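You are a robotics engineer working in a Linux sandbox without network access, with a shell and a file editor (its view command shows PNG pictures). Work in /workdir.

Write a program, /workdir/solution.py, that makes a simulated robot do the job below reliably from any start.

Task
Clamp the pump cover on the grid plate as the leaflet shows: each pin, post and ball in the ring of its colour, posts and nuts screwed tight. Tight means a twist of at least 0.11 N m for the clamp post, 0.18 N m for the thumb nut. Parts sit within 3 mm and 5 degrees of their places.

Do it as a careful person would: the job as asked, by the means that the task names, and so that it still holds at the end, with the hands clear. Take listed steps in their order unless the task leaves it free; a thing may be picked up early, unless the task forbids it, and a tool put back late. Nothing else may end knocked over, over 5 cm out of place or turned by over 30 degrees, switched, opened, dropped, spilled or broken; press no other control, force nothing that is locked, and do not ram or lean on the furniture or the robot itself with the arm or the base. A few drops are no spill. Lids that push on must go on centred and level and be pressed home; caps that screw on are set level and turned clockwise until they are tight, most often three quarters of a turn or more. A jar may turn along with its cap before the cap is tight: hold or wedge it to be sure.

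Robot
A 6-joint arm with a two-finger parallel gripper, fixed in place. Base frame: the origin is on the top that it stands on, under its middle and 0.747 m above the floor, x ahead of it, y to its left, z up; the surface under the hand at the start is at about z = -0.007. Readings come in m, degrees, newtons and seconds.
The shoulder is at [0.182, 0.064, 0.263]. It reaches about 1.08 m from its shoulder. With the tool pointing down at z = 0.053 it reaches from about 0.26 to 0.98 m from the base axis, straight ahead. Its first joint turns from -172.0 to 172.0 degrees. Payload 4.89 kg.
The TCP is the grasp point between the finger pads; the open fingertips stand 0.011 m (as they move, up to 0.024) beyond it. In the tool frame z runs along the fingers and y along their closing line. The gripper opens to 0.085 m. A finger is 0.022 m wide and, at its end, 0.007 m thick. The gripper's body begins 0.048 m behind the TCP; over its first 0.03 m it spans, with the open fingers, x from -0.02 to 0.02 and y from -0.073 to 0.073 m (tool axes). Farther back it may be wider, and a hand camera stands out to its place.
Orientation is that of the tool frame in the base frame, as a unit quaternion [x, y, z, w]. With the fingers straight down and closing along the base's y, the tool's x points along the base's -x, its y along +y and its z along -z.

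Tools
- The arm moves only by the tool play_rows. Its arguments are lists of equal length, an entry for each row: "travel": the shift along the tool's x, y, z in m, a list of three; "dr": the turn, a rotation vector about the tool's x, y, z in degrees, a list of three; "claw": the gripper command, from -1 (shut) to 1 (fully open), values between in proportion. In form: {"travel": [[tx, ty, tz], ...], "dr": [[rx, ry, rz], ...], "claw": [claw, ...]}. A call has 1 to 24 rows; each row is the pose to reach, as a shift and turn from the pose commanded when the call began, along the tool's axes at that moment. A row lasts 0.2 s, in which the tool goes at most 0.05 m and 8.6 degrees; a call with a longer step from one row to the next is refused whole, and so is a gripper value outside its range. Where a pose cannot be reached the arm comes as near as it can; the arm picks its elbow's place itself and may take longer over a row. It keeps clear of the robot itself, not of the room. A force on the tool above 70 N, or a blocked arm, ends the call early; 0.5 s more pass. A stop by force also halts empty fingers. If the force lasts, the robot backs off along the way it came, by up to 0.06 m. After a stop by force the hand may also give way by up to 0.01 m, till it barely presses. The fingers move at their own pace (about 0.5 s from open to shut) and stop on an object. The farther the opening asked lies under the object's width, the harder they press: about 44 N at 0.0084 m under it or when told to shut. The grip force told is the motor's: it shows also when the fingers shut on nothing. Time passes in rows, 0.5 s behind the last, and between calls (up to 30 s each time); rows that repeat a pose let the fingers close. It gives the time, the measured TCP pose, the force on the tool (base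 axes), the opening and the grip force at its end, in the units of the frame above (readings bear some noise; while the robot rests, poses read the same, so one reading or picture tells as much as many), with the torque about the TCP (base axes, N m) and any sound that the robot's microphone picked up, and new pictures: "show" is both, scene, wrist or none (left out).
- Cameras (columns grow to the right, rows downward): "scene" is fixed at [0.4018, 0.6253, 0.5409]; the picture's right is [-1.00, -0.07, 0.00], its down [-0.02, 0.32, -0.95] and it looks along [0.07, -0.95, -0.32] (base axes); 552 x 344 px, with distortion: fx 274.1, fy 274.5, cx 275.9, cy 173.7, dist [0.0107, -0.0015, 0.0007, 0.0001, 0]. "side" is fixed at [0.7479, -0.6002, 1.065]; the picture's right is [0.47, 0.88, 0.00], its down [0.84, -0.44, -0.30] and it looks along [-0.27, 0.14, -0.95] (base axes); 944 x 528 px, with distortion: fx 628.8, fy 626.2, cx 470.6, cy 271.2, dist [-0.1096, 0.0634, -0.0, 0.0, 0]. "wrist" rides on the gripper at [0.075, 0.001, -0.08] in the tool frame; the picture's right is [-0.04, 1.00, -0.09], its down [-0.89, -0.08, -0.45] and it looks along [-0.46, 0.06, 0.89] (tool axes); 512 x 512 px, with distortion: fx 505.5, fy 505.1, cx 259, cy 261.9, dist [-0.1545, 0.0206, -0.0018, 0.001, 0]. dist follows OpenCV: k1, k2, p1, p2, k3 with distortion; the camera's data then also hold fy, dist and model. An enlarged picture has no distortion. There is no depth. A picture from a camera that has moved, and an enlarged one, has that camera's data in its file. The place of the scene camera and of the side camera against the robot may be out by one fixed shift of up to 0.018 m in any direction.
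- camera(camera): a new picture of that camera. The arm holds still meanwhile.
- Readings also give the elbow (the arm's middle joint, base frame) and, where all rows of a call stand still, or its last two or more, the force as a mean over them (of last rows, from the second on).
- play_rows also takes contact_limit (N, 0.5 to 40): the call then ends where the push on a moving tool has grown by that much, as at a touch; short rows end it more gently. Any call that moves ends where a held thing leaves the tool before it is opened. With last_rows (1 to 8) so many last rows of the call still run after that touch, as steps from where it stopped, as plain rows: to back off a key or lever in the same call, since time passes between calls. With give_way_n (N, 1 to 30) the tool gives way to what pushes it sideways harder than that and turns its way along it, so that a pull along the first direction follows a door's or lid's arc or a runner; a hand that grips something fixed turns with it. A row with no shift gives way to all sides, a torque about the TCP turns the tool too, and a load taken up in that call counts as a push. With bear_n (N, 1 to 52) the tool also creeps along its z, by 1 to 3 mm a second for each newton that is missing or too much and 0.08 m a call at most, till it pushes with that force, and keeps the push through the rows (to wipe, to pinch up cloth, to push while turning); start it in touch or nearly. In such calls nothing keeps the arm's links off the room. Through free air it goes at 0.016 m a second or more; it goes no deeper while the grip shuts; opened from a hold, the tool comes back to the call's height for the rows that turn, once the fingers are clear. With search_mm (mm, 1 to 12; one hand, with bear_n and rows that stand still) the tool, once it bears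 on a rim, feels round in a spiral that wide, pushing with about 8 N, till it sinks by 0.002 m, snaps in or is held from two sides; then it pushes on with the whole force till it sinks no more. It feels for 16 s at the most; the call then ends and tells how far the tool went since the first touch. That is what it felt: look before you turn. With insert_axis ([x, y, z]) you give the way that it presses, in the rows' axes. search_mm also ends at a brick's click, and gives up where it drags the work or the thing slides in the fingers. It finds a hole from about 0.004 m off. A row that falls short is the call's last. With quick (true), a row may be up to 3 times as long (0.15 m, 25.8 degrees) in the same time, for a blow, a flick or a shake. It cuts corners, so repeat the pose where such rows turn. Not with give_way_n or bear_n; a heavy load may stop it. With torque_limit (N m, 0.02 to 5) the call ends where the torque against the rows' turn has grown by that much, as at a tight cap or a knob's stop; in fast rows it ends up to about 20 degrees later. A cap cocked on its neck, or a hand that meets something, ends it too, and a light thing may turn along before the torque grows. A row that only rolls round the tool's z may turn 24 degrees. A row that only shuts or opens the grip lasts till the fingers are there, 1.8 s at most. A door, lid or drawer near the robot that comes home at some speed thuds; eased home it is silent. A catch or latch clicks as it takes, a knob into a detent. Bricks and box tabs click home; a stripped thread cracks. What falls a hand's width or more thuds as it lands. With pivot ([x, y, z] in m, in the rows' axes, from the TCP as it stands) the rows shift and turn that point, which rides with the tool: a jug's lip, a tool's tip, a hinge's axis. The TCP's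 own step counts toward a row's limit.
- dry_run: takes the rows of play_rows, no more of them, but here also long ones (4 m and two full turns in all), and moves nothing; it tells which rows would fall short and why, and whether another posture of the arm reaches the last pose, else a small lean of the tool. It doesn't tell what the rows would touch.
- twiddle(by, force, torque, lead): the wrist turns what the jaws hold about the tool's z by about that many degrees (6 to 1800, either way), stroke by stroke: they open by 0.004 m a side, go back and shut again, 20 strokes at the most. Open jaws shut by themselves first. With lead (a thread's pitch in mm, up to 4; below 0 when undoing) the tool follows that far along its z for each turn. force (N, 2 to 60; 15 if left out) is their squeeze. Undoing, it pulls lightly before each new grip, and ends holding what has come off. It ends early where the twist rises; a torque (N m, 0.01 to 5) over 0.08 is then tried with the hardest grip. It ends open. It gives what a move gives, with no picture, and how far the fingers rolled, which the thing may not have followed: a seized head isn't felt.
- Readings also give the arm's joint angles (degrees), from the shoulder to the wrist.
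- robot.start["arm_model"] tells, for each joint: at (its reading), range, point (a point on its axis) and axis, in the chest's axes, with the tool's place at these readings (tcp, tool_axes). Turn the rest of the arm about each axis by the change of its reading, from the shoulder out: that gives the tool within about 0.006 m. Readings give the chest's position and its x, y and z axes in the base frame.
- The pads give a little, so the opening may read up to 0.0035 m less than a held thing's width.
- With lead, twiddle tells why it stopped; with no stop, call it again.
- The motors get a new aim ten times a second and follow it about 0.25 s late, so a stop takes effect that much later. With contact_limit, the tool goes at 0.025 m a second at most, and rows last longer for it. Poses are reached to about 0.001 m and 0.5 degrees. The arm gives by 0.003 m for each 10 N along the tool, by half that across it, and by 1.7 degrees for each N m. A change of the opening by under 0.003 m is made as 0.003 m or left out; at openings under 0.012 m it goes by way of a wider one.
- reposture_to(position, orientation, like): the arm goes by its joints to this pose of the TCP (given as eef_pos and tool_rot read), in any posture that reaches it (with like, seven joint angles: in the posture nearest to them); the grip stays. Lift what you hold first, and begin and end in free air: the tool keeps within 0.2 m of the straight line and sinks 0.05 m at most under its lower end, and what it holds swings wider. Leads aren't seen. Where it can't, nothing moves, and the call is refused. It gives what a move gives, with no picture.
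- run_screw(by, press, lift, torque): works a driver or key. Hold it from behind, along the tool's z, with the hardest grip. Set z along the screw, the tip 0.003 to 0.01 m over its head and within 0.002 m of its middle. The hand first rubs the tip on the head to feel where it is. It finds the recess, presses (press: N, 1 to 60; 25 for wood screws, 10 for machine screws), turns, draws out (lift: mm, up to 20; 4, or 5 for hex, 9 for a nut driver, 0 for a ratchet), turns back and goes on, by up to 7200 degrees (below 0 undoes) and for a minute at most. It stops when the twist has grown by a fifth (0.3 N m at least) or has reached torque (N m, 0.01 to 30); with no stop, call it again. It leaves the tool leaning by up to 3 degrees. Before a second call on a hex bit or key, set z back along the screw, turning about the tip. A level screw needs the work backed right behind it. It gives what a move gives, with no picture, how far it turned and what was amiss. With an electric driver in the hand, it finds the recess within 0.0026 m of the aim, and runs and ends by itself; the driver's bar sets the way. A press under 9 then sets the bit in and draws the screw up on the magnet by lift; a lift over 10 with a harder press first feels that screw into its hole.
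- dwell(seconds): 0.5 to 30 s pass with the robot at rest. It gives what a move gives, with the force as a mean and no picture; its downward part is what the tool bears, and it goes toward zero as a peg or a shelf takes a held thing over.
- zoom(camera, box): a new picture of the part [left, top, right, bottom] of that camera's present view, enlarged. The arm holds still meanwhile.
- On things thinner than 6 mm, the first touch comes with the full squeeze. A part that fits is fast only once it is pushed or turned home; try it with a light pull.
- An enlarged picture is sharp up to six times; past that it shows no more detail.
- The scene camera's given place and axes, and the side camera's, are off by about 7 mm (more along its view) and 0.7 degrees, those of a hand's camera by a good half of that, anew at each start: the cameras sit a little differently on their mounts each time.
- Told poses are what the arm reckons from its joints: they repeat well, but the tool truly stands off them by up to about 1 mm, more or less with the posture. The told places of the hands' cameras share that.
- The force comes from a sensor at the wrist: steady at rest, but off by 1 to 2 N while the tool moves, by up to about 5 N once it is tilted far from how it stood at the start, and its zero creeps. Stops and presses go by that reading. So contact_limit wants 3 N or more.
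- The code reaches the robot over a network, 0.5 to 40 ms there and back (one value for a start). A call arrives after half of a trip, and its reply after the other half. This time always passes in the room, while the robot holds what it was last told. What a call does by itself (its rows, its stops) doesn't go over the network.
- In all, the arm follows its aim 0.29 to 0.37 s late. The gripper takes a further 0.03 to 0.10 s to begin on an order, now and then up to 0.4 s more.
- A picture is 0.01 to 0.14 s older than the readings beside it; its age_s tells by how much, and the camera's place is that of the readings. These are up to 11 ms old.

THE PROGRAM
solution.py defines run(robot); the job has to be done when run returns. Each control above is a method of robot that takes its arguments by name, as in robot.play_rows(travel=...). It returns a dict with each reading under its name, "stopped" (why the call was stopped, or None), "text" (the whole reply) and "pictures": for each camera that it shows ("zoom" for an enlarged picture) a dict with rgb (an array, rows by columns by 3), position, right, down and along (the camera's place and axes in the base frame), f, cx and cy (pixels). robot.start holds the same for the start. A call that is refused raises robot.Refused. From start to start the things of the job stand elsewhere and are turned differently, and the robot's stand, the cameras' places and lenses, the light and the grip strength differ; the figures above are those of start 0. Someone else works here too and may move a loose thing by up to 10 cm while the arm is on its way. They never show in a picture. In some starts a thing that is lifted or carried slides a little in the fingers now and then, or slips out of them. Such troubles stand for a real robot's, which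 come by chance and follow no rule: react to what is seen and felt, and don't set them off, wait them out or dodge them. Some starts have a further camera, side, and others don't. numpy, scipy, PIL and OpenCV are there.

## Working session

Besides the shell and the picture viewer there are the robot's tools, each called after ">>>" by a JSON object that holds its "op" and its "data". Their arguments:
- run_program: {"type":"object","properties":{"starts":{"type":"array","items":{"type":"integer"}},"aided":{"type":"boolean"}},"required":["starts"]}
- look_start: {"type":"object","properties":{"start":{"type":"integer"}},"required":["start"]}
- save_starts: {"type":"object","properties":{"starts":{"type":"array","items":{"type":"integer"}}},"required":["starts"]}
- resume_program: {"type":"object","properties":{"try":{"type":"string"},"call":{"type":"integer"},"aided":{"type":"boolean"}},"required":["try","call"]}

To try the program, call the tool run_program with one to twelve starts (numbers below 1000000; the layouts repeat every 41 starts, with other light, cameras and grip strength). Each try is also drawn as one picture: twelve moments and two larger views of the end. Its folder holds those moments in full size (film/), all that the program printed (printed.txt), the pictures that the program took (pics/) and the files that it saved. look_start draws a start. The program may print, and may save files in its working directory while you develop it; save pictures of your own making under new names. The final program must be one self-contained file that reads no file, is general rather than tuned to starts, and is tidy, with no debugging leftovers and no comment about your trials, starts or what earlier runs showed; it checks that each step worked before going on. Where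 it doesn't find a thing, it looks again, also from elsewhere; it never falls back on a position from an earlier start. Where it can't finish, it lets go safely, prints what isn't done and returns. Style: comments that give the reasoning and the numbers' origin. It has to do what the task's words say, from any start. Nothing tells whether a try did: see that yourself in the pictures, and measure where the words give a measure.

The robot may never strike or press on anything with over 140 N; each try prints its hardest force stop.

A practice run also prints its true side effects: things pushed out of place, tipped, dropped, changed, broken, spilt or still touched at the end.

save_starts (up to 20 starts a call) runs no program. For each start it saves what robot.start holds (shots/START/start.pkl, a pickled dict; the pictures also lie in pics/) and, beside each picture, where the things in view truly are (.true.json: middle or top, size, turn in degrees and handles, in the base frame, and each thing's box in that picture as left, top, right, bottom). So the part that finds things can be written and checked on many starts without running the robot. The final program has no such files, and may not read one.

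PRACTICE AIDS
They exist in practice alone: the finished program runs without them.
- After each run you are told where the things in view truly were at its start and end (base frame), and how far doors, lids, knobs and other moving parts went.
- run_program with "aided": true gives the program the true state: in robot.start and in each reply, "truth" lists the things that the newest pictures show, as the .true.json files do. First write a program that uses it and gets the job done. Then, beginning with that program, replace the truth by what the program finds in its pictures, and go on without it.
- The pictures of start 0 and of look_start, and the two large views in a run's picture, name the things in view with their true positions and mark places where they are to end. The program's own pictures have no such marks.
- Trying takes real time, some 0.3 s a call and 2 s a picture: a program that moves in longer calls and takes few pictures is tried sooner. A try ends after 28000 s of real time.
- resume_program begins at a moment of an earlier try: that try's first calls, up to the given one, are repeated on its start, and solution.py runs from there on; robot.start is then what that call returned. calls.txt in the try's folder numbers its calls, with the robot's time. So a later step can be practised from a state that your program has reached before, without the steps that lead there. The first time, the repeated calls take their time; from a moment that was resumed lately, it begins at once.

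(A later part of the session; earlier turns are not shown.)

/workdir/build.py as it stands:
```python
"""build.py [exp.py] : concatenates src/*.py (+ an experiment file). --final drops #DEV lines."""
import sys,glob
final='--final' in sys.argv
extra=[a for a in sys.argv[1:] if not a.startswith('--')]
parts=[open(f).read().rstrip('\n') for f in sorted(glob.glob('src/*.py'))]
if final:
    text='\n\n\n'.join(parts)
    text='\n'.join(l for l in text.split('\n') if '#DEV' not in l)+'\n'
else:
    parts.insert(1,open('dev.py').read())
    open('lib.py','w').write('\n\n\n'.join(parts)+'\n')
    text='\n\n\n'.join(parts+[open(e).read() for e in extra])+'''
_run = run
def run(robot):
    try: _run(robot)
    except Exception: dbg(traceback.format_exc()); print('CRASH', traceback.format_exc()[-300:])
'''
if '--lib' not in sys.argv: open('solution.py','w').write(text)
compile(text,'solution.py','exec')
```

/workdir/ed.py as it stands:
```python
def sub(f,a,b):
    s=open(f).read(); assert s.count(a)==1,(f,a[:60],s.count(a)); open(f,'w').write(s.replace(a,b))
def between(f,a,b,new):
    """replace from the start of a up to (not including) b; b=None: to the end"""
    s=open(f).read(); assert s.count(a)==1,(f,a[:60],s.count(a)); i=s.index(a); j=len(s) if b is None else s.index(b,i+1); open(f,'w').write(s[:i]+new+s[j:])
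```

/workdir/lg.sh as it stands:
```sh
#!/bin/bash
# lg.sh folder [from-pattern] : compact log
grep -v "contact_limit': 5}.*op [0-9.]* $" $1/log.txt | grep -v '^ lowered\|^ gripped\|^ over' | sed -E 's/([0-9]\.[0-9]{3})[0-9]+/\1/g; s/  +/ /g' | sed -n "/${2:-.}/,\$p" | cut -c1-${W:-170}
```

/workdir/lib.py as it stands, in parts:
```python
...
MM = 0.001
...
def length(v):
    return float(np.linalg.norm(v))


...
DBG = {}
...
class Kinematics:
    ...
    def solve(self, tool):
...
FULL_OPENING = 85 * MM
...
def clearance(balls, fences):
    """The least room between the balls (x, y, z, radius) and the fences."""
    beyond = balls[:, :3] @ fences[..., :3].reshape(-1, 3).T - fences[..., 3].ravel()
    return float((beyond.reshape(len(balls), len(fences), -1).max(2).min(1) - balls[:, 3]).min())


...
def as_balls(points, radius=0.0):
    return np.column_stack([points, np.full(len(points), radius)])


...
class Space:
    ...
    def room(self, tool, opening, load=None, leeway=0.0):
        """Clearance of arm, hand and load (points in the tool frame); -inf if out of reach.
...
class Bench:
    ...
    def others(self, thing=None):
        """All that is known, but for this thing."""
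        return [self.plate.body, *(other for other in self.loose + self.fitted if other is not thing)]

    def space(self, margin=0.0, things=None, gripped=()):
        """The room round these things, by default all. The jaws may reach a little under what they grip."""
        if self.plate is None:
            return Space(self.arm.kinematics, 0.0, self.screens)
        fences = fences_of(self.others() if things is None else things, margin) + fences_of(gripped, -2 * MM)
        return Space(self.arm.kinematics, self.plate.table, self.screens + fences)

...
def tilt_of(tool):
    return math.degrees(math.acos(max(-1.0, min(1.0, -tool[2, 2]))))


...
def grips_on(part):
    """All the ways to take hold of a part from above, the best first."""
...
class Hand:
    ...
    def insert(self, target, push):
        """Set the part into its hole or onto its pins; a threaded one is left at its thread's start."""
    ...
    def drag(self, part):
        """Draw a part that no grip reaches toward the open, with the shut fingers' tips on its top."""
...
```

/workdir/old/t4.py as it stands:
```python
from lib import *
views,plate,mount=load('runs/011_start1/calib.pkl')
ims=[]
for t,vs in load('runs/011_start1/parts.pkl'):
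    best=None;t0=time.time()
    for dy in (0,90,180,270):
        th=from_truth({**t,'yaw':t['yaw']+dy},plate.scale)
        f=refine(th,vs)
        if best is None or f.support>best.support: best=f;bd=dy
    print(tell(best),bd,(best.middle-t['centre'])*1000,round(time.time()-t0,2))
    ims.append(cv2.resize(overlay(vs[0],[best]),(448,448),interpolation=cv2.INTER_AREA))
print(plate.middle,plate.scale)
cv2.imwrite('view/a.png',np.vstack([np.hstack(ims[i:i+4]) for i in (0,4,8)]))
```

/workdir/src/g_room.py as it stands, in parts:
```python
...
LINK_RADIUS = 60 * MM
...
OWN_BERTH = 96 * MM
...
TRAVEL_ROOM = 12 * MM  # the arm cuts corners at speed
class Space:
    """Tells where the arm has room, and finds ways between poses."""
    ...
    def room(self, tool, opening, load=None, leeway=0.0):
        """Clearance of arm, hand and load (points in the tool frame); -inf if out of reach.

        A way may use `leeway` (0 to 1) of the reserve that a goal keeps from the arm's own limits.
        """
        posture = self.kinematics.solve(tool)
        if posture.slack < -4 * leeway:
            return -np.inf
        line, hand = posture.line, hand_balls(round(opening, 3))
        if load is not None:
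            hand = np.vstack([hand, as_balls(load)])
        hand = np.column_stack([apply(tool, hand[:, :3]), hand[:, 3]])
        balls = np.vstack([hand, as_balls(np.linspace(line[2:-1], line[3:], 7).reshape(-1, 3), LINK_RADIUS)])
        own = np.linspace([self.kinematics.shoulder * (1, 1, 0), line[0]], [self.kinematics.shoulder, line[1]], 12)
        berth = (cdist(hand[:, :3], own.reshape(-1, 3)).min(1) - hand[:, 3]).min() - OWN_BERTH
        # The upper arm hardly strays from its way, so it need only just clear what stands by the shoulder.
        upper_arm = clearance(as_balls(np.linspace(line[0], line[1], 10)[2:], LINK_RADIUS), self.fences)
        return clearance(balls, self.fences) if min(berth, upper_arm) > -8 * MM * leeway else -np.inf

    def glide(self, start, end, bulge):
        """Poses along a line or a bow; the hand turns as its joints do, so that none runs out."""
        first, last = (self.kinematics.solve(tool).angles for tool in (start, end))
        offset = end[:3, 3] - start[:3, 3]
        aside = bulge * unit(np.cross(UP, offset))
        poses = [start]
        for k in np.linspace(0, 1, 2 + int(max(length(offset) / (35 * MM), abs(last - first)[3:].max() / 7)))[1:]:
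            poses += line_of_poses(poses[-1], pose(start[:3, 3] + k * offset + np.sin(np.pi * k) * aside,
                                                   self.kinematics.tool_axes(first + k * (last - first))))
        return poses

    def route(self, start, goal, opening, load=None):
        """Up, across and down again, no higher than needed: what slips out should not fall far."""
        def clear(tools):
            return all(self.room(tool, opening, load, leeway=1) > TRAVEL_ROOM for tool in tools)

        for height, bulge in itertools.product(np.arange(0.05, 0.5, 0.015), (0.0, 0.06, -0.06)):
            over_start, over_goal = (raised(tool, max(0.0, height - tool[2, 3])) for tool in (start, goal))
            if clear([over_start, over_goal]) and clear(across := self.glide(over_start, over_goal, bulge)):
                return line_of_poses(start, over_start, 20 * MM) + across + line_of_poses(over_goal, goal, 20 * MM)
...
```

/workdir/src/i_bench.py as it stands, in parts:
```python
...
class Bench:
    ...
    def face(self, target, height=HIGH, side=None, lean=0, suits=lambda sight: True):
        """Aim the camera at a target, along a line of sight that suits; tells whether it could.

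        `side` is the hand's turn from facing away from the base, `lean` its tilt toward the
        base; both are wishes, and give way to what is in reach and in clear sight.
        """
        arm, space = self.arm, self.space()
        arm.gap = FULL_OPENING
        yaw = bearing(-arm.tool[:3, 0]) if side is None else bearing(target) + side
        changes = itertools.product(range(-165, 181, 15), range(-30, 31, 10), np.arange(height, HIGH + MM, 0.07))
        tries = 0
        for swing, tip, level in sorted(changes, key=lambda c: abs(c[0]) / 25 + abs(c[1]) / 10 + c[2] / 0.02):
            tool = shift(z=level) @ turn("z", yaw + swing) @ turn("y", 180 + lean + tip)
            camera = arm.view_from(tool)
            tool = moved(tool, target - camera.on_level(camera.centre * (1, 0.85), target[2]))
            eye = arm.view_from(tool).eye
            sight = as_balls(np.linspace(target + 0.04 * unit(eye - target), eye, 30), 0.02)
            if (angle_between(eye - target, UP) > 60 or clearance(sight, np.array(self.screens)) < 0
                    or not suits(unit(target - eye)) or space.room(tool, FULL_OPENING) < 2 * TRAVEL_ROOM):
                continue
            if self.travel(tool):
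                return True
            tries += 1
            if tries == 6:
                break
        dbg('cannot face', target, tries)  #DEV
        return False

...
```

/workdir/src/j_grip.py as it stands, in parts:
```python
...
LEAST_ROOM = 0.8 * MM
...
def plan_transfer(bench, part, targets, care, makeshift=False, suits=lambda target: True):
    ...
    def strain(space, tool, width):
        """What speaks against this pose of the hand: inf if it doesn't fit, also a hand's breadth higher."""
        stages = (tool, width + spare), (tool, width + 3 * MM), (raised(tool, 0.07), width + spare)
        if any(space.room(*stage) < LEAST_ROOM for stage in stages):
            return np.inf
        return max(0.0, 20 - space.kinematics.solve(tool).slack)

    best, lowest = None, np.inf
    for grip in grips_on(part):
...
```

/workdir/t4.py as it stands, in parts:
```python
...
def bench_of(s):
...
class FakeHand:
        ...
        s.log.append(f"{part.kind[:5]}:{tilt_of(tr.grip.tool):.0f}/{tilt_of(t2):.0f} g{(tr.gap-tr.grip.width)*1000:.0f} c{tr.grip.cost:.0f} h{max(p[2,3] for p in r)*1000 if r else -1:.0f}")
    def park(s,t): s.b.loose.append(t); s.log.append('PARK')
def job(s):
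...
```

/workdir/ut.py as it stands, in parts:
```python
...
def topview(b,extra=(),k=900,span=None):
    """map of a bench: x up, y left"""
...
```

```bash
cd /workdir; export OMP_NUM_THREADS=1 OPENBLAS_NUM_THREADS=1; python3 - <<'E'
from ed import *
sub('t4.py',"    def park(s,t)","    def drag(s,p): s.log.append('DRAG '+p.kind)\n    def park(s,t)")
E
cat > /tmp/q.py <<'E'
import sys; sys.path.insert(0,'/workdir')
from t4 import *
b=bench_of(48); pl=b.plate; K=b.arm.kinematics; F=b.screens[1]
print(F[[0,3,6,9,12,24]]); print(DBG['leaf'][1])
q=max((p for p in b.loose if p.kind=='clamp arm'),key=lambda p:length(p.middle))
here=b.space(0,b.others(q),[q])
for g in grips_on(q):
    P=K.solve(g.tool); L=P.line
    if P.slack>0: print(round(tilt_of(g.tool)),round(g.cost),np.round(P.angles),round(clearance(as_balls(np.linspace(L[0],L[1],20)),F[None])*1000),round(here.room(g.tool,g.width+.005)*1000,1))
cv2.imwrite('view/a.png',topview(b,[np.linspace(L[0],L[1],40),DBG['leaf'][0]],k=800))
E
python3 /tmp/q.py | awk 'NR<16 || NR%4==0'; timeout 500 python3 t4.py | grep -v '^fetch\|^aside' | cut -c1-420
```

```text
[[ 0.1429 -0.9897  0.      0.1973]
 [ 0.9897  0.1429  0.      0.7253]
 [-0.1429  0.9897  0.      0.2661]
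 [-0.9897 -0.1429  0.     -0.2738]
 [ 0.1235 -0.8557  0.5025  0.17  ]
 [ 0.      0.      1.      0.2695]]
[[ 0.2793  0.003   0.2695]
 [ 0.2793  0.003   0.2695]
 [ 0.3018 -0.1527 -0.0012]
 [ 0.3018 -0.1527 -0.0012]
 [ 0.7202  0.0666  0.2695]
 [ 0.7202  0.0666  0.2695]
 [ 0.7427 -0.0891 -0.0012]
 [ 0.7427 -0.0891 -0.0012]]
15 14 [-44.  83.  17. 105. 104. 108.] 21 -inf
15 14 [-44.  83.  17. 105. 104. -72.] 21 -inf
15 15 [-44.  83.  17. 105. 104. -72.] 21 -inf
30 17 [-47.  78.  31. 117. 119. 106.] 34 -inf
30 20 [-47.  78.  31. 117. 119. 106.] 34 -inf
15 24 [-44.  81.  21. 106. 104. -73.] 24 -inf
30 25 [-47.  78.  33. 118. 119. -75.] 36 -inf
15 26 [-44.  82.  18. 104. 104. -72.] 21 -inf
30 27 [-47.  78.  33. 118. 119. 105.] 37 -inf
15 29 [-44.  81.  21. 106. 104. -73.] 25 -inf
30 30 [-47.  77.  33. 118. 119. 105.] 37 -inf
30 35 [-48.  77.  35. 119. 119. 105.] 38 -inf
30 37 [-48.  77.  35. 119. 119. 105.] 39 -inf
30 38 [-47.  77.  33. 118. 119. 105.] 37 -inf
45 39 [-50.  78.  38. 127. 134. -75.] 39 -inf
45 44 [-51.  78.  39. 127. 134. 104.] 41 -inf
45 44 [-50.  78.  38. 127. 134. -75.] 39 -inf
30 49 [-47.  77.  33. 118. 119. -75.] 37 -inf
45 49 [-51.  78.  40. 127. 134. 104.] 41 -inf
45 53 [-50.  78.  38. 127. 134. -75.] 40 -inf
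45 54 [-51.  78.  40. 127. 134. 104.] 42 -inf
30 59 [-48.  76.  35. 118. 119. 105.] 39 -inf
60 60 [-53.  83.  39. 135. 149. -74.] 40 -inf
45 63 [-51.  77.  40. 127. 134. -76.] 42 -inf
45 66 [-50.  78.  38. 127. 134. -75.] 40 -inf
60 70 [-54.  82.  40. 135. 149. 104.] 42 -inf
60 72 [-53.  82.  39. 135. 149. -74.] 40 -inf
45 76 [-51.  77.  40. 127. 134. 104.] 42 -inf
60 76 [-54.  82.  41. 135. 149. 104.] 42 -inf
60 80 [-54.  81.  42. 134. 149. -77.] 44 -inf
60 82 [-54.  81.  41. 135. 149. -76.] 43 -inf
45 86 [-52.  76.  41. 127. 134. -77.] 44 -inf
60 92 [-54.  81.  42. 134. 149. -77.] 45 -inf
60 93 [-54.  81.  41. 135. 149. -76.] 43 -inf
60 103 [-54.  80.  42. 134. 149. -77.] 45 -inf
60 106 [-54.  81.  41. 134. 149. -76.] 43 -inf
15 134 [ -38.   78.   30.  122.   84. -157.] 25 -inf
15 134 [ -38.   78.   30.  122.   84. -157.] 25 -inf
15 135 [ -38.   78.   30.  122.   84. -157.] 26 -inf
15 139 [-38.  78.  30. 122.  84.  23.] 26 -inf
30 145 [ -36.   74.   47.  149.   78. -158.] 37 -inf
30 145 [-45.  82.  25. 115. 119. 108.] 26 -inf
15 146 [ -37.   77.   33.  124.   84. -157.] 29 -inf
15 146 [ -37.   77.   33.  124.   84. -157.] 29 -inf
15 146 [ -38.   78.   30.  122.   84. -157.] 27 -inf
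15 147 [ -37.   77.   33.  123.   84. -157.] 29 -inf
30 147 [ -36.   74.   47.  149.   78. -158.] 37 -inf
30 147 [-45.  81.  25. 115. 119. 108.] 26 -inf
30 150 [ -36.   74.   47.  148.   78. -158.] 37 -inf
30 150 [-45.  81.  25. 115. 119. 108.] 27 -inf
15 151 [ -38.   79.   27.  121.   84. -158.] 23 -inf
30 157 [ -36.   73.   49.  150.   78. -158.] 39 -inf
30 158 [ -36.   73.   47.  148.   78. -158.] 38 -inf
30 158 [-45.  81.  25. 115. 119. 108.] 27 -inf
15 158 [ -37.   77.   33.  123.   84. -157.] 30 -inf
30 159 [ -36.   73.   49.  149.   78. -158.] 39 -inf
30 162 [ -36.   73.   49.  149.   78. -158.] 39 -inf
45 164 [-34.  76.  54. 171.  72.  19.] 31 -inf
45 164 [-49.  81.  34. 127. 134. -73.] 33 -inf
30 169 [ -36.   73.   47.  148.   78. -158.] 38 -inf
30 169 [-45.  81.  25. 115. 119. 108.] 27 -inf
45 169 [-34.  76.  54. 171.  72.  19.] 32 -inf
45 169 [-49.  81.  34. 126. 134. -73.] 34 -inf
30 170 [ -36.   73.   49.  149.   78. -158.] 40 -inf
45 174 [-49.  80.  35. 127. 134. 106.] 36 -inf
45 174 [-52.  76.  42. 127. 134. -78.] 46 -inf
45 176 [ -34.   77.   52.  171.   72. -161.] 30 -inf
30 181 [ -36.   73.   49.  149.   78. -158.] 40 -inf
45 181 [ -34.   76.   52.  170.   72. -161.] 31 -inf
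45 183 [-49.  80.  35. 126. 134. 106.] 36 -inf
45 183 [-52.  76.  42. 127. 134. -78.] 46 -inf
45 186 [ -34.   76.   52.  170.   72. -161.] 31 -inf
60 190 [-52.  84.  36. 136. 149. 108.] 36 -inf
60 190 [-55.  81.  43. 134. 149. -78.] 45 -inf
45 195 [ -34.   76.   53.  170.   72. -161.] 32 -inf
45 196 [-49.  80.  34. 126. 134. -73.] 35 -inf
45 196 [-52.  76.  42. 127. 134. -78.] 46 -inf
60 196 [-52.  84.  36. 136. 149. 108.] 36 -inf
60 196 [-55.  80.  43. 134. 149. -78.] 45 -inf
60 202 [ -33.   83.   51.  190.   66. -165.] 15 -inf
60 202 [-52.  84.  37. 135. 149. 108.] 36 -inf
60 202 [-55.  80.  43. 134. 149. -78.] 45 -inf
45 208 [ -34.   76.   53.  170.   72. -161.] 32 -inf
60 208 [ -33.   82.   51.  190.   66. -165.] 15 -inf
60 213 [-52.  83.  37. 135. 149. 108.] 37 -inf
60 213 [-55.  80.  44. 134. 149. -78.] 46 -inf
60 214 [ -33.   82.   51.  190.   66. -165.] 16 -inf
60 225 [ -33.   82.   51.  190.   66. -165.] 16 -inf
60 226 [-52.  83.  37. 135. 149. 108.] 37 -inf
60 226 [-55.  80.  44. 133. 149. -78.] 46 -inf
60 238 [ -33.   82.   52.  190.   66. -165.] 16 -inf
drag #0 clamp arm o=[ 893.1 -481.5   -1.3] tilt=0.0 yaw=-150.9 sup=0.00
drag #0 clamp arm o=[ 893.1 -481.5   -1.3] tilt=0.0 yaw=-150.9 sup=0.00
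drag #0 clamp arm o=[ 893.1 -481.5   -1.3] tilt=0.0 yaw=-150.9 sup=0.00
drag #0 clamp arm o=[ 893.1 -481.5   -1.3] tilt=0.0 yaw=-150.9 sup=0.00
43 11s green:15/15 g12 c4 h50 | PARK | green:45/45 g12 c39 h67 | red p:61/30 g12 c121 h70 | locat:45/45 g12 c44 h65
48 14s green:30/60 g12 c39 h71 | red p:30/60 g12 c17 h71 | ball:34/30 g8 c26 h75 | DRAG clamp arm | DRAG clamp arm | DRAG clamp arm | DRAG clamp arm | FAIL the clamp arm cannot be gripped where it lies | nut:15/15 g12 c4 h115
13 7s green:40/45 g8 c78 h74 | red p:45/45 g12 c39 h72
17 7s green:45/45 g12 c69 h79 | red p:30/60 g12 c17 h67 | locat:15/15 g12 c4 h95 | clamp:30/30 g12 c39 h100
44 7s green:30/60 g12 c17 h65 | red p:30/60 g12 c17 h65 | ball:30/30 g12 c15 h67 | locat:15/15 g12 c4 h69 | clamp:15/15 g12 c16 h97
45 10s green:33/60 g12 c66 h69 | PARK | red p:15/15 g12 c4 h65 | PARK | red p:30/60 g12 c17 h69 | locat:15/15 g12 c4 h95 | clamp:15/15 g12 c16 h102
46 7s green:45/45 g12 c39 h71 | PARK | red p:33/60 g12 c66 h68 | nut:15/15 g12 c4 h112
47 8s green:30/60 g12 c17 h65 | PARK | red p:30/60 g12 c17 h65 | clamp:30/30 g12 c169 h50 | PARK
50 10s green:45/45 g12 c39 h70 | red p:21/21 g8 c175 h57 | PARK | red p:45/45 g12 c39 h70
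53 12s green:2/15 g12 c1 h65 | PARK | green:33/60 g12 c66 h72 | red p:30/60 g12 c17 h80 | clamp:30/30 g8 c59 h110
55 10s green:45/45 g12 c53 h74 | PARK | red p:30/60 g12 c17 h70 | PARK | ball:30/60 g12 c15 h65
56 9s green:30/60 g12 c17 h70 | locat:7/15 g12 c1 h80 | PARK | red p:30/60 g12 c17 h70 | PARK | ball:30/60 g12 c15 h65
60 6s green:45/45 g12 c39 h70 | red p:45/45 g12 c39 h70 | cover:15/15 g12 c5 h110
```

View /workdir/view/a.png

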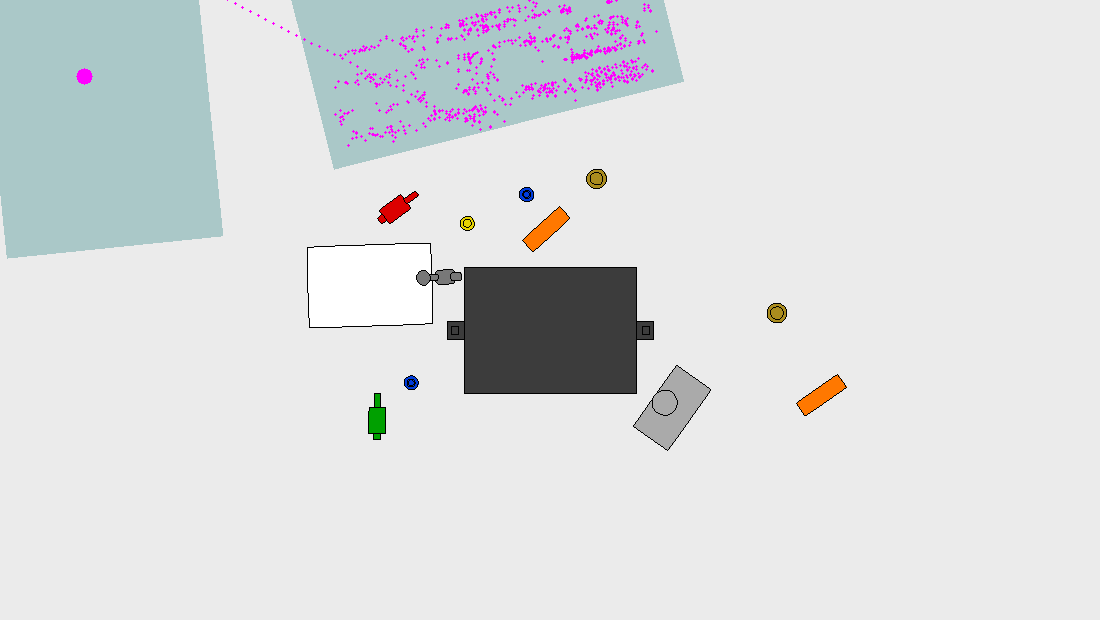

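```bash
cd /workdir; export OMP_NUM_THREADS=1 OPENBLAS_NUM_THREADS=1; python3 - <<'E'
from ed import *
between('src/g_room.py','        berth = (cdist(hand','    def glide','''        if (cdist(hand[:, :3], own.reshape(-1, 3)).min(1) - hand[:, 3]).min() < OWN_BERTH - 8 * MM * leeway:
            return -np.inf
        return clearance(balls, self.fences)

    def upper_arm_room(self, tool):
        """Clearance of the upper arm, which sinks to the leaflet's height as the arm stretches.

        Its tube is 1 cm slimmer than a joint and the fence 1 cm wider than the sheet, so a grip
        that cannot be had otherwise may go a little under zero.
        """
        line = self.kinematics.solve(tool).line
        return clearance(as_balls(np.linspace(line[0], line[1], 10)[2:], LINK_RADIUS), self.fences)

''')
sub('src/g_room.py','''        def clear(tools):
            return all(self.room(tool, opening, load, leeway=1) > TRAVEL_ROOM for tool in tools)

''','''        def clear(tools):
            return all(self.room(tool, opening, load, leeway=1) > TRAVEL_ROOM and self.upper_arm_room(tool) > least
                       for tool in tools)

        least = min(0.0, self.upper_arm_room(start), self.upper_arm_room(goal)) - 2 * MM
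''')
sub('src/i_bench.py','''or space.room(tool, FULL_OPENING) < 2 * TRAVEL_ROOM):''','''or space.room(tool, FULL_OPENING) < 2 * TRAVEL_ROOM
                    or space.upper_arm_room(tool) < 0):''')
sub('src/j_grip.py','''        if any(space.room(*stage) < LEAST_ROOM for stage in stages):
            return np.inf
        return max(0.0, 20 - space.kinematics.solve(tool).slack)
''','''        if any(space.room(*stage) < LEAST_ROOM for stage in stages):
            return np.inf
        cramp = max(0.0, -space.upper_arm_room(tool) / MM)
        return max(0.0, 20 - space.kinematics.solve(tool).slack) + (cramp ** 2 / 4 if cramp < 35 else np.inf)
''')
E
python3 build.py; timeout 500 python3 t4.py | grep -v '^fetch\|^aside' | cut -c1-420
W=170 ./lg.sh runs/030_start50 | sed -n '/^MESS #1/,/MESS setback/p;/^aside #49/,/SETBACK/p' | cut -c1-200
```

```text
41 8s PARK | green:30/60 g12 c17 h64 | red p:30/60 g12 c39 h65 | locat:15/15 g12 c4 h80 | locat:15/15 g12 c4 h95
43 11s green:15/15 g12 c4 h50 | PARK | green:45/45 g12 c39 h67 | red p:61/30 g12 c121 h70 | locat:45/45 g12 c44 h65
48 7s green:30/60 g12 c39 h71 | red p:30/60 g12 c17 h71 | ball:34/30 g8 c26 h75 | clamp:45/45 g12 c86 h110 | nut:15/15 g12 c4 h115
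13 7s green:40/45 g8 c78 h74 | red p:45/45 g12 c39 h72
17 7s green:45/45 g12 c69 h79 | red p:30/60 g12 c17 h67 | locat:15/15 g12 c4 h95 | clamp:30/30 g12 c39 h100
44 6s green:30/60 g12 c17 h65 | red p:30/60 g12 c17 h65 | ball:30/30 g12 c15 h67 | locat:15/15 g12 c4 h69 | clamp:15/15 g12 c16 h97
45 10s green:33/60 g12 c66 h69 | PARK | red p:15/15 g12 c4 h65 | PARK | red p:30/60 g12 c17 h69 | locat:15/15 g12 c4 h95 | clamp:15/15 g12 c16 h102
46 7s green:45/45 g12 c39 h71 | PARK | red p:33/60 g12 c66 h68 | nut:15/15 g12 c4 h112
47 8s green:30/60 g12 c17 h65 | PARK | red p:30/60 g12 c17 h65 | clamp:30/30 g12 c169 h50 | PARK
50 11s green:45/45 g12 c39 h70 | red p:21/21 g8 c175 h57 | PARK | red p:45/45 g12 c39 h70
53 13s green:2/15 g12 c1 h65 | PARK | green:33/60 g12 c66 h72 | red p:30/60 g12 c17 h80 | clamp:30/30 g8 c59 h110
55 11s green:45/45 g12 c53 h74 | PARK | red p:30/60 g12 c17 h70 | PARK | ball:30/60 g12 c15 h65
56 10s green:30/60 g12 c17 h70 | locat:7/15 g12 c1 h80 | PARK | red p:30/60 g12 c17 h70 | PARK | ball:30/60 g12 c15 h65
60 7s green:45/45 g12 c39 h70 | red p:45/45 g12 c39 h70 | cover:15/15 g12 c5 h110
MESS #1 nut o=[877.9 -33.9 -4.9] tilt=0.0 yaw=-179.4 sup=0.00 #1 nut o=[ 665.6 -182.7 12. ] tilt=90.0 yaw=-90.0 sup=0.00
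 hover #2 nut o=[877.6 -34.8 -4.9] tilt=0.0 yaw=-179.4 sup=0.76 [-0.232 -0.893 -0. ]
 [226s] {'contact_limit': 20} [877.7 -47.7 30.4] F [1.0, 0.9, -1.0] op 0.024 
 [231s] {} [ 776.5 -125.2 50.9] F [1.1, 2.0, 0.1] op 0.012 stopped in row 24: the held thing left the tool
MESS setback the nut is not in the fingers
aside #49 nut o=[768.5 -87.9 13.1] tilt=180.0 yaw=-125.0 sup=0.00 -> #49 nut o=[ 644.2 -210.7 12. ] tilt=90.0 yaw=60.0 sup=0.00 (0.004, 0.012) 29.999
 hover #50 nut o=[768.5 -87.8 13.1] tilt=180.0 yaw=-125.0 sup=0.83 [-0.046 0.096 0. ]
 [1235s] {'contact_limit': 20} [772.2 -96.7 33. ] F [-1.9, 0.9, -0.6] op 0.024 
 in hand [0.204 0.208 0.182] [ 0.002 -0.287 -0.001] 0.791
 [1255s] {'contact_limit': 4} [ 638.4 -218.9 17.9] F [0.3, 2.0, 1.1] op 0.024 
 touched [-0.279 0.952 -3.466 ]
 push [0.882 0.202 0.133 ]
measured #52 nut o=[ 638.8 -214.9 0.2] tilt=55.1 yaw=59.1 sup=0.90 [-6.107 -5.760 -6.553]
fetch #52 nut o=[ 638.8 -214.9 0.2] tilt=55.1 yaw=59.1 sup=0.00 gap 0.011 tilt 25.108 cost 10.507
 hover #53 nut o=[ 638.4 -215.5 0.2] tilt=55.1 yaw=59.2 sup=0.83 [-0.499 -0.571 0. ]
 [1279s] {'contact_limit': 20} [ 647.8 -199.3 34. ] F [-1.8, 0.3, -1.2] op 0.024 
 [1281s] {} [ 592.3 -158.5 66.7] F [-0.9, 0.8, 0.2] op 0.013 stopped in row 7: the held thing left the tool
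SETBACK the nut is not in the fingers
```

```bash
cd /workdir; cat src/c_view.py src/d_plate.py src/f_fit.py; sed -n 62,96p src/h_find.py; cat build.py
```

```text
# ------------------------------------------------------------------ pictures

def camera_frame(picture):
    axes = np.column_stack([picture["right"], picture["down"], picture["along"]])
    return pose(picture["position"], Rotation.from_matrix(axes).as_matrix())


class View:
    """A picture and the camera that took it."""

    def __init__(self, picture, frame):
        self.rgb = picture["rgb"]
        self.frame = frame
        self.focal = np.array([picture["f"], picture.get("fy", picture["f"])])
        self.centre = np.array([picture["cx"], picture["cy"]])
        self.distortion = np.array(picture.get("dist", np.zeros(5)), float)
        self.tool = self.opening = None  # the hand at that moment, set by Arm
        self.cache = {}  # images worked out from this one

    def slid(self, pixels):
        other = copy.copy(self)
        other.centre = self.centre + pixels
        return other

    @property
    def eye(self):
        return self.frame[:3, 3]

    def _distort(self, flat):
        k1, k2, p1, p2, k3 = self.distortion
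        x, y = flat[..., 0], flat[..., 1]
        # Capped beyond the picture's corners, where the polynomial would fold back.
        r2 = np.minimum(x * x + y * y, 1.3)
        gain = 1 + r2 * (k1 + r2 * (k2 + r2 * k3))
        return np.stack([x * gain + 2 * p1 * x * y + p2 * (r2 + 2 * x * x),
                         y * gain + 2 * p2 * x * y + p1 * (r2 + 2 * y * y)], -1)

    def project(self, points):
        local = apply(inverse(self.frame), points)
        flat = np.clip(local[..., :2] / np.maximum(local[..., 2:], 1e-4), -5, 5)
        return self._distort(flat) * self.focal + self.centre

    def rays(self, pixels):
        seen = (np.asarray(pixels, float) - self.centre) / self.focal
        flat = seen
        for _ in range(12):
            flat = flat + seen - self._distort(flat)
        return unit(np.concatenate([flat, np.ones_like(flat[..., :1])], -1)) @ self.frame[:3, :3].T

    def on_level(self, pixels, z):
        """Where these pixels' rays meet the level plane at height z."""
        rays = self.rays(pixels)
        return self.eye + rays * (z - self.eye[2]) / np.minimum(rays[..., 2:], -1e-3)

    def holds(self, pixels, border=2):
        size = np.array(self.rgb.shape[1::-1])
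        return np.all((pixels >= border) & (pixels <= size - 1 - border), -1)

    def pixel_size(self, point):
        return (point - self.eye) @ self.frame[:3, 2] / self.focal[0]


def sample(image, pixels):
    """The image's values at these (fractional) pixels, in the pixels' shape."""
    grid = np.asarray(pixels, np.float32)
    table = grid.reshape(len(grid), -1, 2)
    values = cv2.remap(image, table, None, cv2.INTER_LINEAR, borderMode=cv2.BORDER_REPLICATE)
    return values.reshape(grid.shape[:-1] + image.shape[2:])


def circle(count):
    angles = np.linspace(0, 2 * np.pi, count, endpoint=False)
    return np.column_stack([np.cos(angles), np.sin(angles), np.zeros(count)])


def log_image(rgb, blur):
    """Logarithmic values make contrast independent of the light; the offset damps dark grain."""
    return np.log(cv2.GaussianBlur(rgb.astype(np.float32), (0, 0), blur) + 12.0)


def meeting_point(eyes, rays):
    """The point nearest to these lines of sight (the last axis but one counts the lines)."""
    across = np.eye(3) - rays[..., :, None] * rays[..., None, :]
    return np.linalg.solve(across.sum(-3) + 1e-9 * np.eye(3), (across @ eyes[..., None]).sum(-3))[..., 0]


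def tints(view):
    """Each pixel's colour as a complex number: its angle is the hue, its size the strength.

    The white balance changes from picture to picture, so the grey of table and plate is taken as zero.
    """
    if "tints" not in view.cache:
        tint = log_image(view.rgb, 0.8) @ np.exp(2j * np.pi * np.arange(3) / 3)
        palest = tint[abs(tint) <= max(0.35, np.percentile(abs(tint), 20))]
        tint -= np.median(palest.real) + 1j * np.median(palest.imag)
        view.cache["tints"] = np.dstack([tint.real, tint.imag]).astype(np.float32)
    return view.cache["tints"]


def tint_at(view, points):
    return sample(tints(view), view.project(points)) @ np.array([1, 1j])
# --------------------------------------------------------------------- plate

# The kit is drawn to a 30 mm grid; all its sizes scale with the pitch that is measured.
PITCH = 30 * MM
GRID = np.array([(i, j, 0.0) for i in range(-3, 4) for j in range(-2, 3)])
HOLE_RADIUS = 4.9 * MM
RING_RADIUS = 12 * MM


class Plate:
    """The grid plate: its frame lies on the top face at the middle hole, x along its length."""

    def __init__(self, frame, scale):
        self.frame, self.scale = frame, scale
        self.rings = {}  # colour -> hole numbers

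    @property
    def holes(self):
        return apply(self.frame, GRID * PITCH * self.scale)

    @property
    def middle(self):
        return self.frame[:3, 3]

    @property
    def table(self):
        """The height of the table, which the plate is bolted onto."""
        return self.middle[2] - 14 * MM * self.scale

    @property
    def body(self):
        return Thing("plate", self.frame, self.scale)

    def around_holes(self, radius, count=24):
        return self.holes[:, None] + circle(count) * radius * self.scale


def dark_spots(view):
    """Pixels of round spots of a hole's size that are darker than all their surroundings."""
    value = log_image(view.rgb.max(2), 1.0)
    smooth = cv2.GaussianBlur(value, (0, 0), 2.0)
    pixels = np.argwhere(smooth == ndimage.minimum_filter(smooth, 7))[:, ::-1]
    rims = view.on_level(pixels, 0.0)[:, None] + circle(16) * 1.7 * HOLE_RADIUS
    depth = np.percentile(sample(value, view.project(rims)), 15, axis=1) - sample(value, pixels)
    return pixels[depth > 0.15]


def guess_plate(view):
    """The plate from one picture, taken to lie at z = 0, and how many of its holes show."""
    pixels = dark_spots(view)
    if len(pixels) < 10:
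        return None, 0
    spots = view.on_level(pixels, 0.0) @ [1, 1j, 0]
    pairs = cKDTree(np.column_stack([spots.real, spots.imag])).query_pairs(1.15 * PITCH)
    best, most = None, 0
    for a, b in sorted(pairs):
        origin, step = spots[a], spots[b] - spots[a]
        if abs(step) < 0.8 * PITCH:
            continue
        for reach in (1.6, 3.2, 8.0):  # grow a square lattice from this pair
            cells = (spots - origin) / step
            near = (abs(cells - cells.round()) < 0.16) & (abs(cells) < reach)
            if len(np.unique(cells[near].round())) < 4:
                break
            step, origin = np.linalg.lstsq(np.vander(cells[near].round(), 2), spots[near], rcond=None)[0]
        else:
            for quarter in (1, 1j):
                found = np.unique((cells[near] / quarter).round())
                middles = (GRID @ [1, 1j, 0])[:, None]
                within = (abs((found - middles).real) < 3.5) & (abs((found - middles).imag) < 2.5)
                count = within.sum(1)
                if count.max() > most:
                    middle = origin + step * quarter * middles[count.argmax(), 0]
                    frame = shift(middle.real, middle.imag) @ turn("z", np.angle(step * quarter, True))
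                    best, most = Plate(frame, abs(step) / PITCH), int(count.max())
    return best, most


def hole_pixels(view, plate, doubt):
    """Numbers and exact pixels of the holes that show, sought within `doubt` of their places."""
    value = log_image(view.rgb.max(2), 0.8)
    linear = np.exp(value)
    guess = view.project(plate.holes)
    spokes = view.project(plate.around_holes(HOLE_RADIUS)) - guess[:, None]
    span = np.linspace(-1, 1, 21) * doubt / view.pixel_size(plate.middle)
    offsets = np.array(list(itertools.product(span, span)))
    trial = guess[None, :, None] + offsets[:, None, None]
    contrast = sample(value, trial + 1.35 * spokes[:, ::3]) - sample(value, trial + 0.6 * spokes[:, ::3])
    centres = guess + offsets[np.clip(contrast, -0.4, 0.4).sum((1, 2)).argmax()]

    radii = np.linspace(0.5, 1.5, 41)
    basis = np.column_stack([circle(24)[:, :2], np.ones(24)])
    for _ in range(3):  # each spoke's edge is the centroid of its steepest rise
        rays = centres[:, None, None] + spokes[:, :, None] * radii[:, None]
        rise = np.gradient(sample(linear, rays), axis=2)
        rise = np.maximum(rise - 0.5 * rise.max(2, keepdims=True), 1e-9)
        edges = (rise * radii).sum(2) / rise.sum(2)
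        fit = np.linalg.lstsq(basis, edges.T, rcond=None)[0]
        centres = centres + fit[0][:, None] * spokes[:, 0] + fit[1][:, None] * spokes[:, 6]
    round_enough = ((edges - (basis @ fit).T).std(1) < 0.05) & (abs(fit[2] - 1) < 0.2)
    good = round_enough & view.holds(rays).all((1, 2))
    return np.flatnonzero(good), centres[good]


def anchored(view, plate):
    """The view, slid so that the plate's holes in it lie where they should."""
    holes, pixels = hole_pixels(view, plate, 2.5 * MM)
    if len(holes) < 3:
        return view
    return view.slid(np.median(pixels - view.project(plate.holes[holes]), axis=0))


def adjust(plate, sightings):
    """Fit the plate, and the camera's seat on its bracket, to (view, holes, pixels) sightings.

    Returns the plate, the further mount correction and the median miss in metres.
    """
    def unpack(x):
        frame = moved(plate.frame, x[:3]) @ turn("z", np.degrees(x[3]))
        return Plate(frame, plate.scale + x[4]), pose(x[5:8], rotation_matrix(x[8:11]))

    def misses(x):
        fitted, mount = unpack(x)
        result = []
        for (view, numbers, pixels), wobble in zip(sightings, x[11:].reshape(-1, 6)):
            camera = moved(view.frame, wobble[:3]) @ pose(axes=rotation_matrix(wobble[3:])) @ mount
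            local = apply(inverse(camera), fitted.holes[numbers])
            seen = view.rays(pixels) @ view.frame[:3, :3]
            result.append((local[:, :2] - seen[:, :2] * local[:, 2:] / seen[:, 2:]).ravel())
        return np.concatenate(result)

    # Expected errors: the mount's and the told poses' from the robot's description.
    spread = np.array([4 * MM] * 3 + [0.01] * 3 + ([0.3 * MM] * 3 + [0.0005] * 3) * len(sightings))
    fit = least_squares(lambda x: np.concatenate([misses(x) / (0.08 * MM), x[5:] / spread]),
                        np.zeros(5 + len(spread)), loss="soft_l1", f_scale=2.0, x_scale=1e-3)
    DBG['wobble'] = fit.x[11:].reshape(-1, 6)  #DEV
    return (*unpack(fit.x), float(np.median(abs(misses(fit.x)))))


HUES = {"red": 3, "orange": 32, "yellow": 54, "green": 131, "blue": 211}


def hue_gap(tint, colour):
    return abs(wrapped(np.angle(tint, True) - HUES[colour]))


RINGS = {"red": 1, "green": 1, "yellow": 1, "blue": 2, "white": 1}


def read_rings(view, plate):
    """The holes that have a ring, by its colour, or None. Glare pales the rings, so they go by rank."""
    ring, bare = plate.around_holes(8.5 * MM), plate.around_holes(15 * MM)
    value = log_image(view.rgb.max(2), 1.0)
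    brighter = sample(value, view.project(ring)) - sample(value, view.project(bare))
    tint = tint_at(view, ring)
    rings = {}
    for colour, count in RINGS.items():
        merit = np.median(abs(tint) * (hue_gap(tint, colour) < 25) if colour in HUES else brighter / 3, axis=1)
        merit[sum(rings.values(), [])] = 0
        rings[colour] = np.argsort(-merit)[:count].tolist()
        if merit[rings[colour]].min() < 0.07:
            return None
    return rings
# ----------------------------------------------------------- outline fitting

def blended(view, blur):
    """Brightness and two colour differences; colour counts for more, as shadows don't change it."""
    red, green, blue = np.moveaxis(np.sqrt(view.rgb.astype(np.float32) + 8), 2, 0)
    mix = np.dstack([(red + green + blue) / 3, red - green, (red + green) / 2 - blue])
    return cv2.GaussianBlur(mix, (0, 0), blur)


def edge_image(view):
    """The picture's gradients and their noise level."""
    if "edges" not in view.cache:
        mix = blended(view, 1.3)
        gradient = np.gradient(mix, axis=1), np.gradient(mix, axis=0)
        view.cache["edges"] = *gradient, max(float(np.median(np.linalg.norm(gradient[0], axis=2))), 0.008)
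    return view.cache["edges"]


def outline(thing, view, others=()):
    """The edge points of a thing that the view shows, with their pixels and image normals."""
    points, tangents = thing.edges(view.eye)
    shown = ~behind_fingers(view, points)
    for body in (thing, *(other for other in others if length(other.point() - thing.point()) < 0.2)):
        shown &= ~body.hides(points, view.eye)
    pixels = view.project(points)
    along = view.project(points + tangents * 0.1 * MM) - pixels
    # An edge that points at the eye has no direction in the picture.
    shown &= np.linalg.norm(along, axis=1) > 0.03 * MM / view.pixel_size(points)
    shown &= view.holds(pixels)
    return points[shown], pixels[shown], unit(along[shown, ::-1] * [1, -1])


def nearest_edges(view, pixels, normals, reach):
    """Signed pixel distance along each normal to a clear edge within reach, or nan."""
    across, down, noise = edge_image(view)
    steps = np.arange(-np.ceil(reach) - 1, np.ceil(reach) + 2)
    beside = np.array([-2.0, 0.0, 2.0])[:, None] * (normals[:, ::-1] * [1, -1])[:, None]
    probes = (pixels[:, None] + beside)[:, :, None] + steps[:, None] * normals[:, None, None]
    dx, dy = sample(across, probes).mean(1), sample(down, probes).mean(1)
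    nx, ny = normals.T[:, :, None, None]
    strength = np.linalg.norm(dx * nx + dy * ny, axis=2)
    crosswise = np.linalg.norm(dx * ny - dy * nx, axis=2)
    before, here, after = strength[:, :-2], strength[:, 1:-1], strength[:, 2:]
    peak = (here >= before) & (here > after) & (here > 3 * noise) & (here > 1.7 * crosswise[:, 1:-1])
    merit = peak * np.sqrt(here) * np.exp(-(steps[1:-1] / reach) ** 2)
    pick = np.arange(len(pixels)), merit.argmax(1)
    curve = np.minimum(before[pick] - 2 * here[pick] + after[pick], -1e-9)
    exact = steps[1:-1][pick[1]] + 0.5 * (before[pick] - after[pick]) / curve
    return np.where(merit[pick] > 0, exact, np.nan)


def best_offset(view, pixels, normals, reach):
    """The shift of a whole outline, by up to `reach` pixels, that lays most of it on edges."""
    across, down, noise = edge_image(view)
    steps = np.linspace(-reach, reach, 2 * int(np.clip(reach / 2, 4, 20)) + 1)
    offsets = np.dstack(np.meshgrid(steps, steps))
    probes = offsets.reshape(-1, 1, 2) + pixels
    dx, dy = sample(across, probes), sample(down, probes)
    aligned = ((dx * normals[:, :1] + dy * normals[:, 1:]) ** 2).sum(2)
    total = (dx * dx + dy * dy).sum(2)
    merit = ((aligned / (total + 1e-9)) ** 3 * total / (total + (8 * noise) ** 2)).mean(1)
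    merit = cv2.GaussianBlur(merit.reshape(offsets.shape[:2]), (0, 0), 0.7)
    merit *= 1 - 0.1 * (offsets ** 2).sum(2) / reach ** 2
    return offsets.reshape(-1, 2)[merit.argmax()]


def support(thing, views, others=(), within=0.4 * MM):
    """The share of the thing's outline that has an edge close by in the pictures."""
    hits = [np.zeros(10, bool)]  # so that a barely visible thing earns little
    for view in views:
        points, pixels, normals = outline(thing, view, others)
        if len(points):
            reach = max(1.5, within / view.pixel_size(points[0]))
            hits.append(abs(nearest_edges(view, pixels, normals, reach)) <= reach)
    return float(np.concatenate(hits).mean())


ANY_WAY = (5 * MM,) * 3 + (0.3,) * 3
UPRIGHT = (5 * MM,) * 3 + (1e-5, 1e-5, 0.3)


def refine(thing, views, doubt=2.5 * MM, spread=ANY_WAY, axes=np.eye(3), others=()):
    """Pull a thing's outline onto the edges in the pictures, from up to `doubt` away.

    `spread` tells how far it may be off along and (in radians) about `axes`.  Each picture
    may also slide by about a thousandth of its distance, as the told poses are no truer.
    """
    freedom = np.kron(np.eye(2), axes) * np.array(spread)
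    state = np.zeros(6 + 2 * len(views))
    first, pivot, slid = thing, thing.middle, views
    for reach in [*np.geomspace(0.7 * doubt, 0.5 * MM, 6), 0.5 * MM]:
        rows = [np.zeros((0, 2 + len(state)))]
        for which, view in zip(np.eye(len(views)), slid):
            points, pixels, normals = outline(thing, view, others)
            if not len(points):
                continue
            size = view.pixel_size(pivot)
            offset = best_offset(view, pixels, normals, 1.5 * doubt / size) if thing is first else np.zeros(2)
            miss = nearest_edges(view, pixels + offset, normals, max(2.0, reach / size)) * size
            pull = np.column_stack([((view.project(points + step) - pixels) * normals).sum(1)
                                    for step in np.eye(3) * 1e-5]) * size / 1e-5
            slide = np.kron(which, normals * 0.001 * view.focal * size)
            rows.append(np.column_stack([miss, miss + normals @ offset * size,
                                         np.hstack([pull, np.cross(points - pivot, pull)]) @ freedom, slide]))
        table = np.vstack(rows)
        table = table[np.isfinite(table[:, 0])]
        miss, gap, slope = table[:, 0], table[:, 1], table[:, 2:]
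        for _ in range(4):  # reweighted least squares; neighbouring points share their errors
            weight = 1 / (1 + (miss / (0.35 * reach)) ** 2) ** 2 / reach ** 2
            step = np.linalg.solve(slope.T * weight @ slope + np.eye(len(state)), slope.T @ (weight * gap) - state)
            miss = gap - slope @ step
        state += step
        change = freedom @ state[:6]
        thing = first.at(pose(pivot + change[:3], rotation_matrix(change[3:])) @ pose(-pivot) @ first.frame)
        slid = [view.slid(0.001 * by * view.focal) for view, by in zip(views, state[6:].reshape(-1, 2))]
    thing.support = support(thing, slid, others)
    thing.slide = state[6:]  #DEV
    return thing
    # Between the holes the plate is plain; its lettered border and its lugs at least have no colour.
    field = silhouettes(view, [plate.around_holes(3 * MM).reshape(-1, 3)], 0)
    grey = silhouettes(view, plate.body.hulls) & ~field | silhouettes(view, plate.around_holes(HOLE_RADIUS))
    image = np.dstack([log_image(view.rgb, 1.2).mean(2), cv2.GaussianBlur(tints(view), (0, 0), 1.0)])
    novel = ~np.dstack([known | grey, known, known])
    return [slope * novel for slope in np.gradient(image, axis=(1, 0))]


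class Survey:
    """Overlapping pictures of the table, to find the spots where something not yet known lies."""

    CELL = 5 * MM

    def __init__(self, views, plate, screens):
        self.views, self.plate = views, plate
        x, y = np.meshgrid(np.arange(-0.62, 0.62, self.CELL), np.arange(-0.38, 0.38, self.CELL))
        self.ground = apply(plate.frame, np.dstack([x, y, 0 * x]))
        self.pixels = [view.project(self.ground) for view in views]
        self.shown = []
        for view, pixels in zip(views, self.pixels):
            hidden = behind_fingers(view, self.ground, 2 * MM)
            for screen in screens:
                hidden |= behind_fence(screen, self.ground, view.eye)
            self.shown.append(view.holds(pixels) & ~ndimage.binary_dilation(hidden, iterations=2))

    def stir(self, things):
        """From 0 to 1, how much unexplained detail the views agree on; straight edges don't count."""
        votes = []
        for view, pixels in zip(self.views, self.pixels):
            dx, dy = unexplained_slopes(view, self.plate, things)
            xx, xy, yy = (cv2.GaussianBlur((a * b).sum(2), (0, 0), 6) for a, b in ((dx, dx), (dx, dy), (dy, dy)))
            weaker = (xx + yy) / 2 - np.hypot((xx - yy) / 2, xy)
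            weaker = cv2.dilate(np.maximum(weaker - 2 * np.median(weaker), 0), np.ones((7, 7)))
            votes.append(sample(weaker / (weaker + 0.02 ** 2), pixels))
        stir = (np.array(votes) * self.shown).sum(0) / np.maximum(np.sum(self.shown, 0), 1.5)
"""build.py [exp.py] : concatenates src/*.py (+ an experiment file). --final drops #DEV lines."""
import sys,glob
final='--final' in sys.argv
extra=[a for a in sys.argv[1:] if not a.startswith('--')]
parts=[open(f).read().rstrip('\n') for f in sorted(glob.glob('src/*.py'))]
if final:
    text='\n\n\n'.join(parts)
    text='\n'.join(l for l in text.split('\n') if '#DEV' not in l)+'\n'
else:
    parts.insert(1,open('dev.py').read())
    open('lib.py','w').write('\n\n\n'.join(parts)+'\n')
    text='\n\n\n'.join(parts+[open(e).read() for e in extra])+'''
_run = run
def run(robot):
    try: _run(robot)
    except Exception: dbg(traceback.format_exc()); print('CRASH', traceback.format_exc()[-300:])
'''
if '--lib' not in sys.argv: open('solution.py','w').write(text)
compile(text,'solution.py','exec')
```

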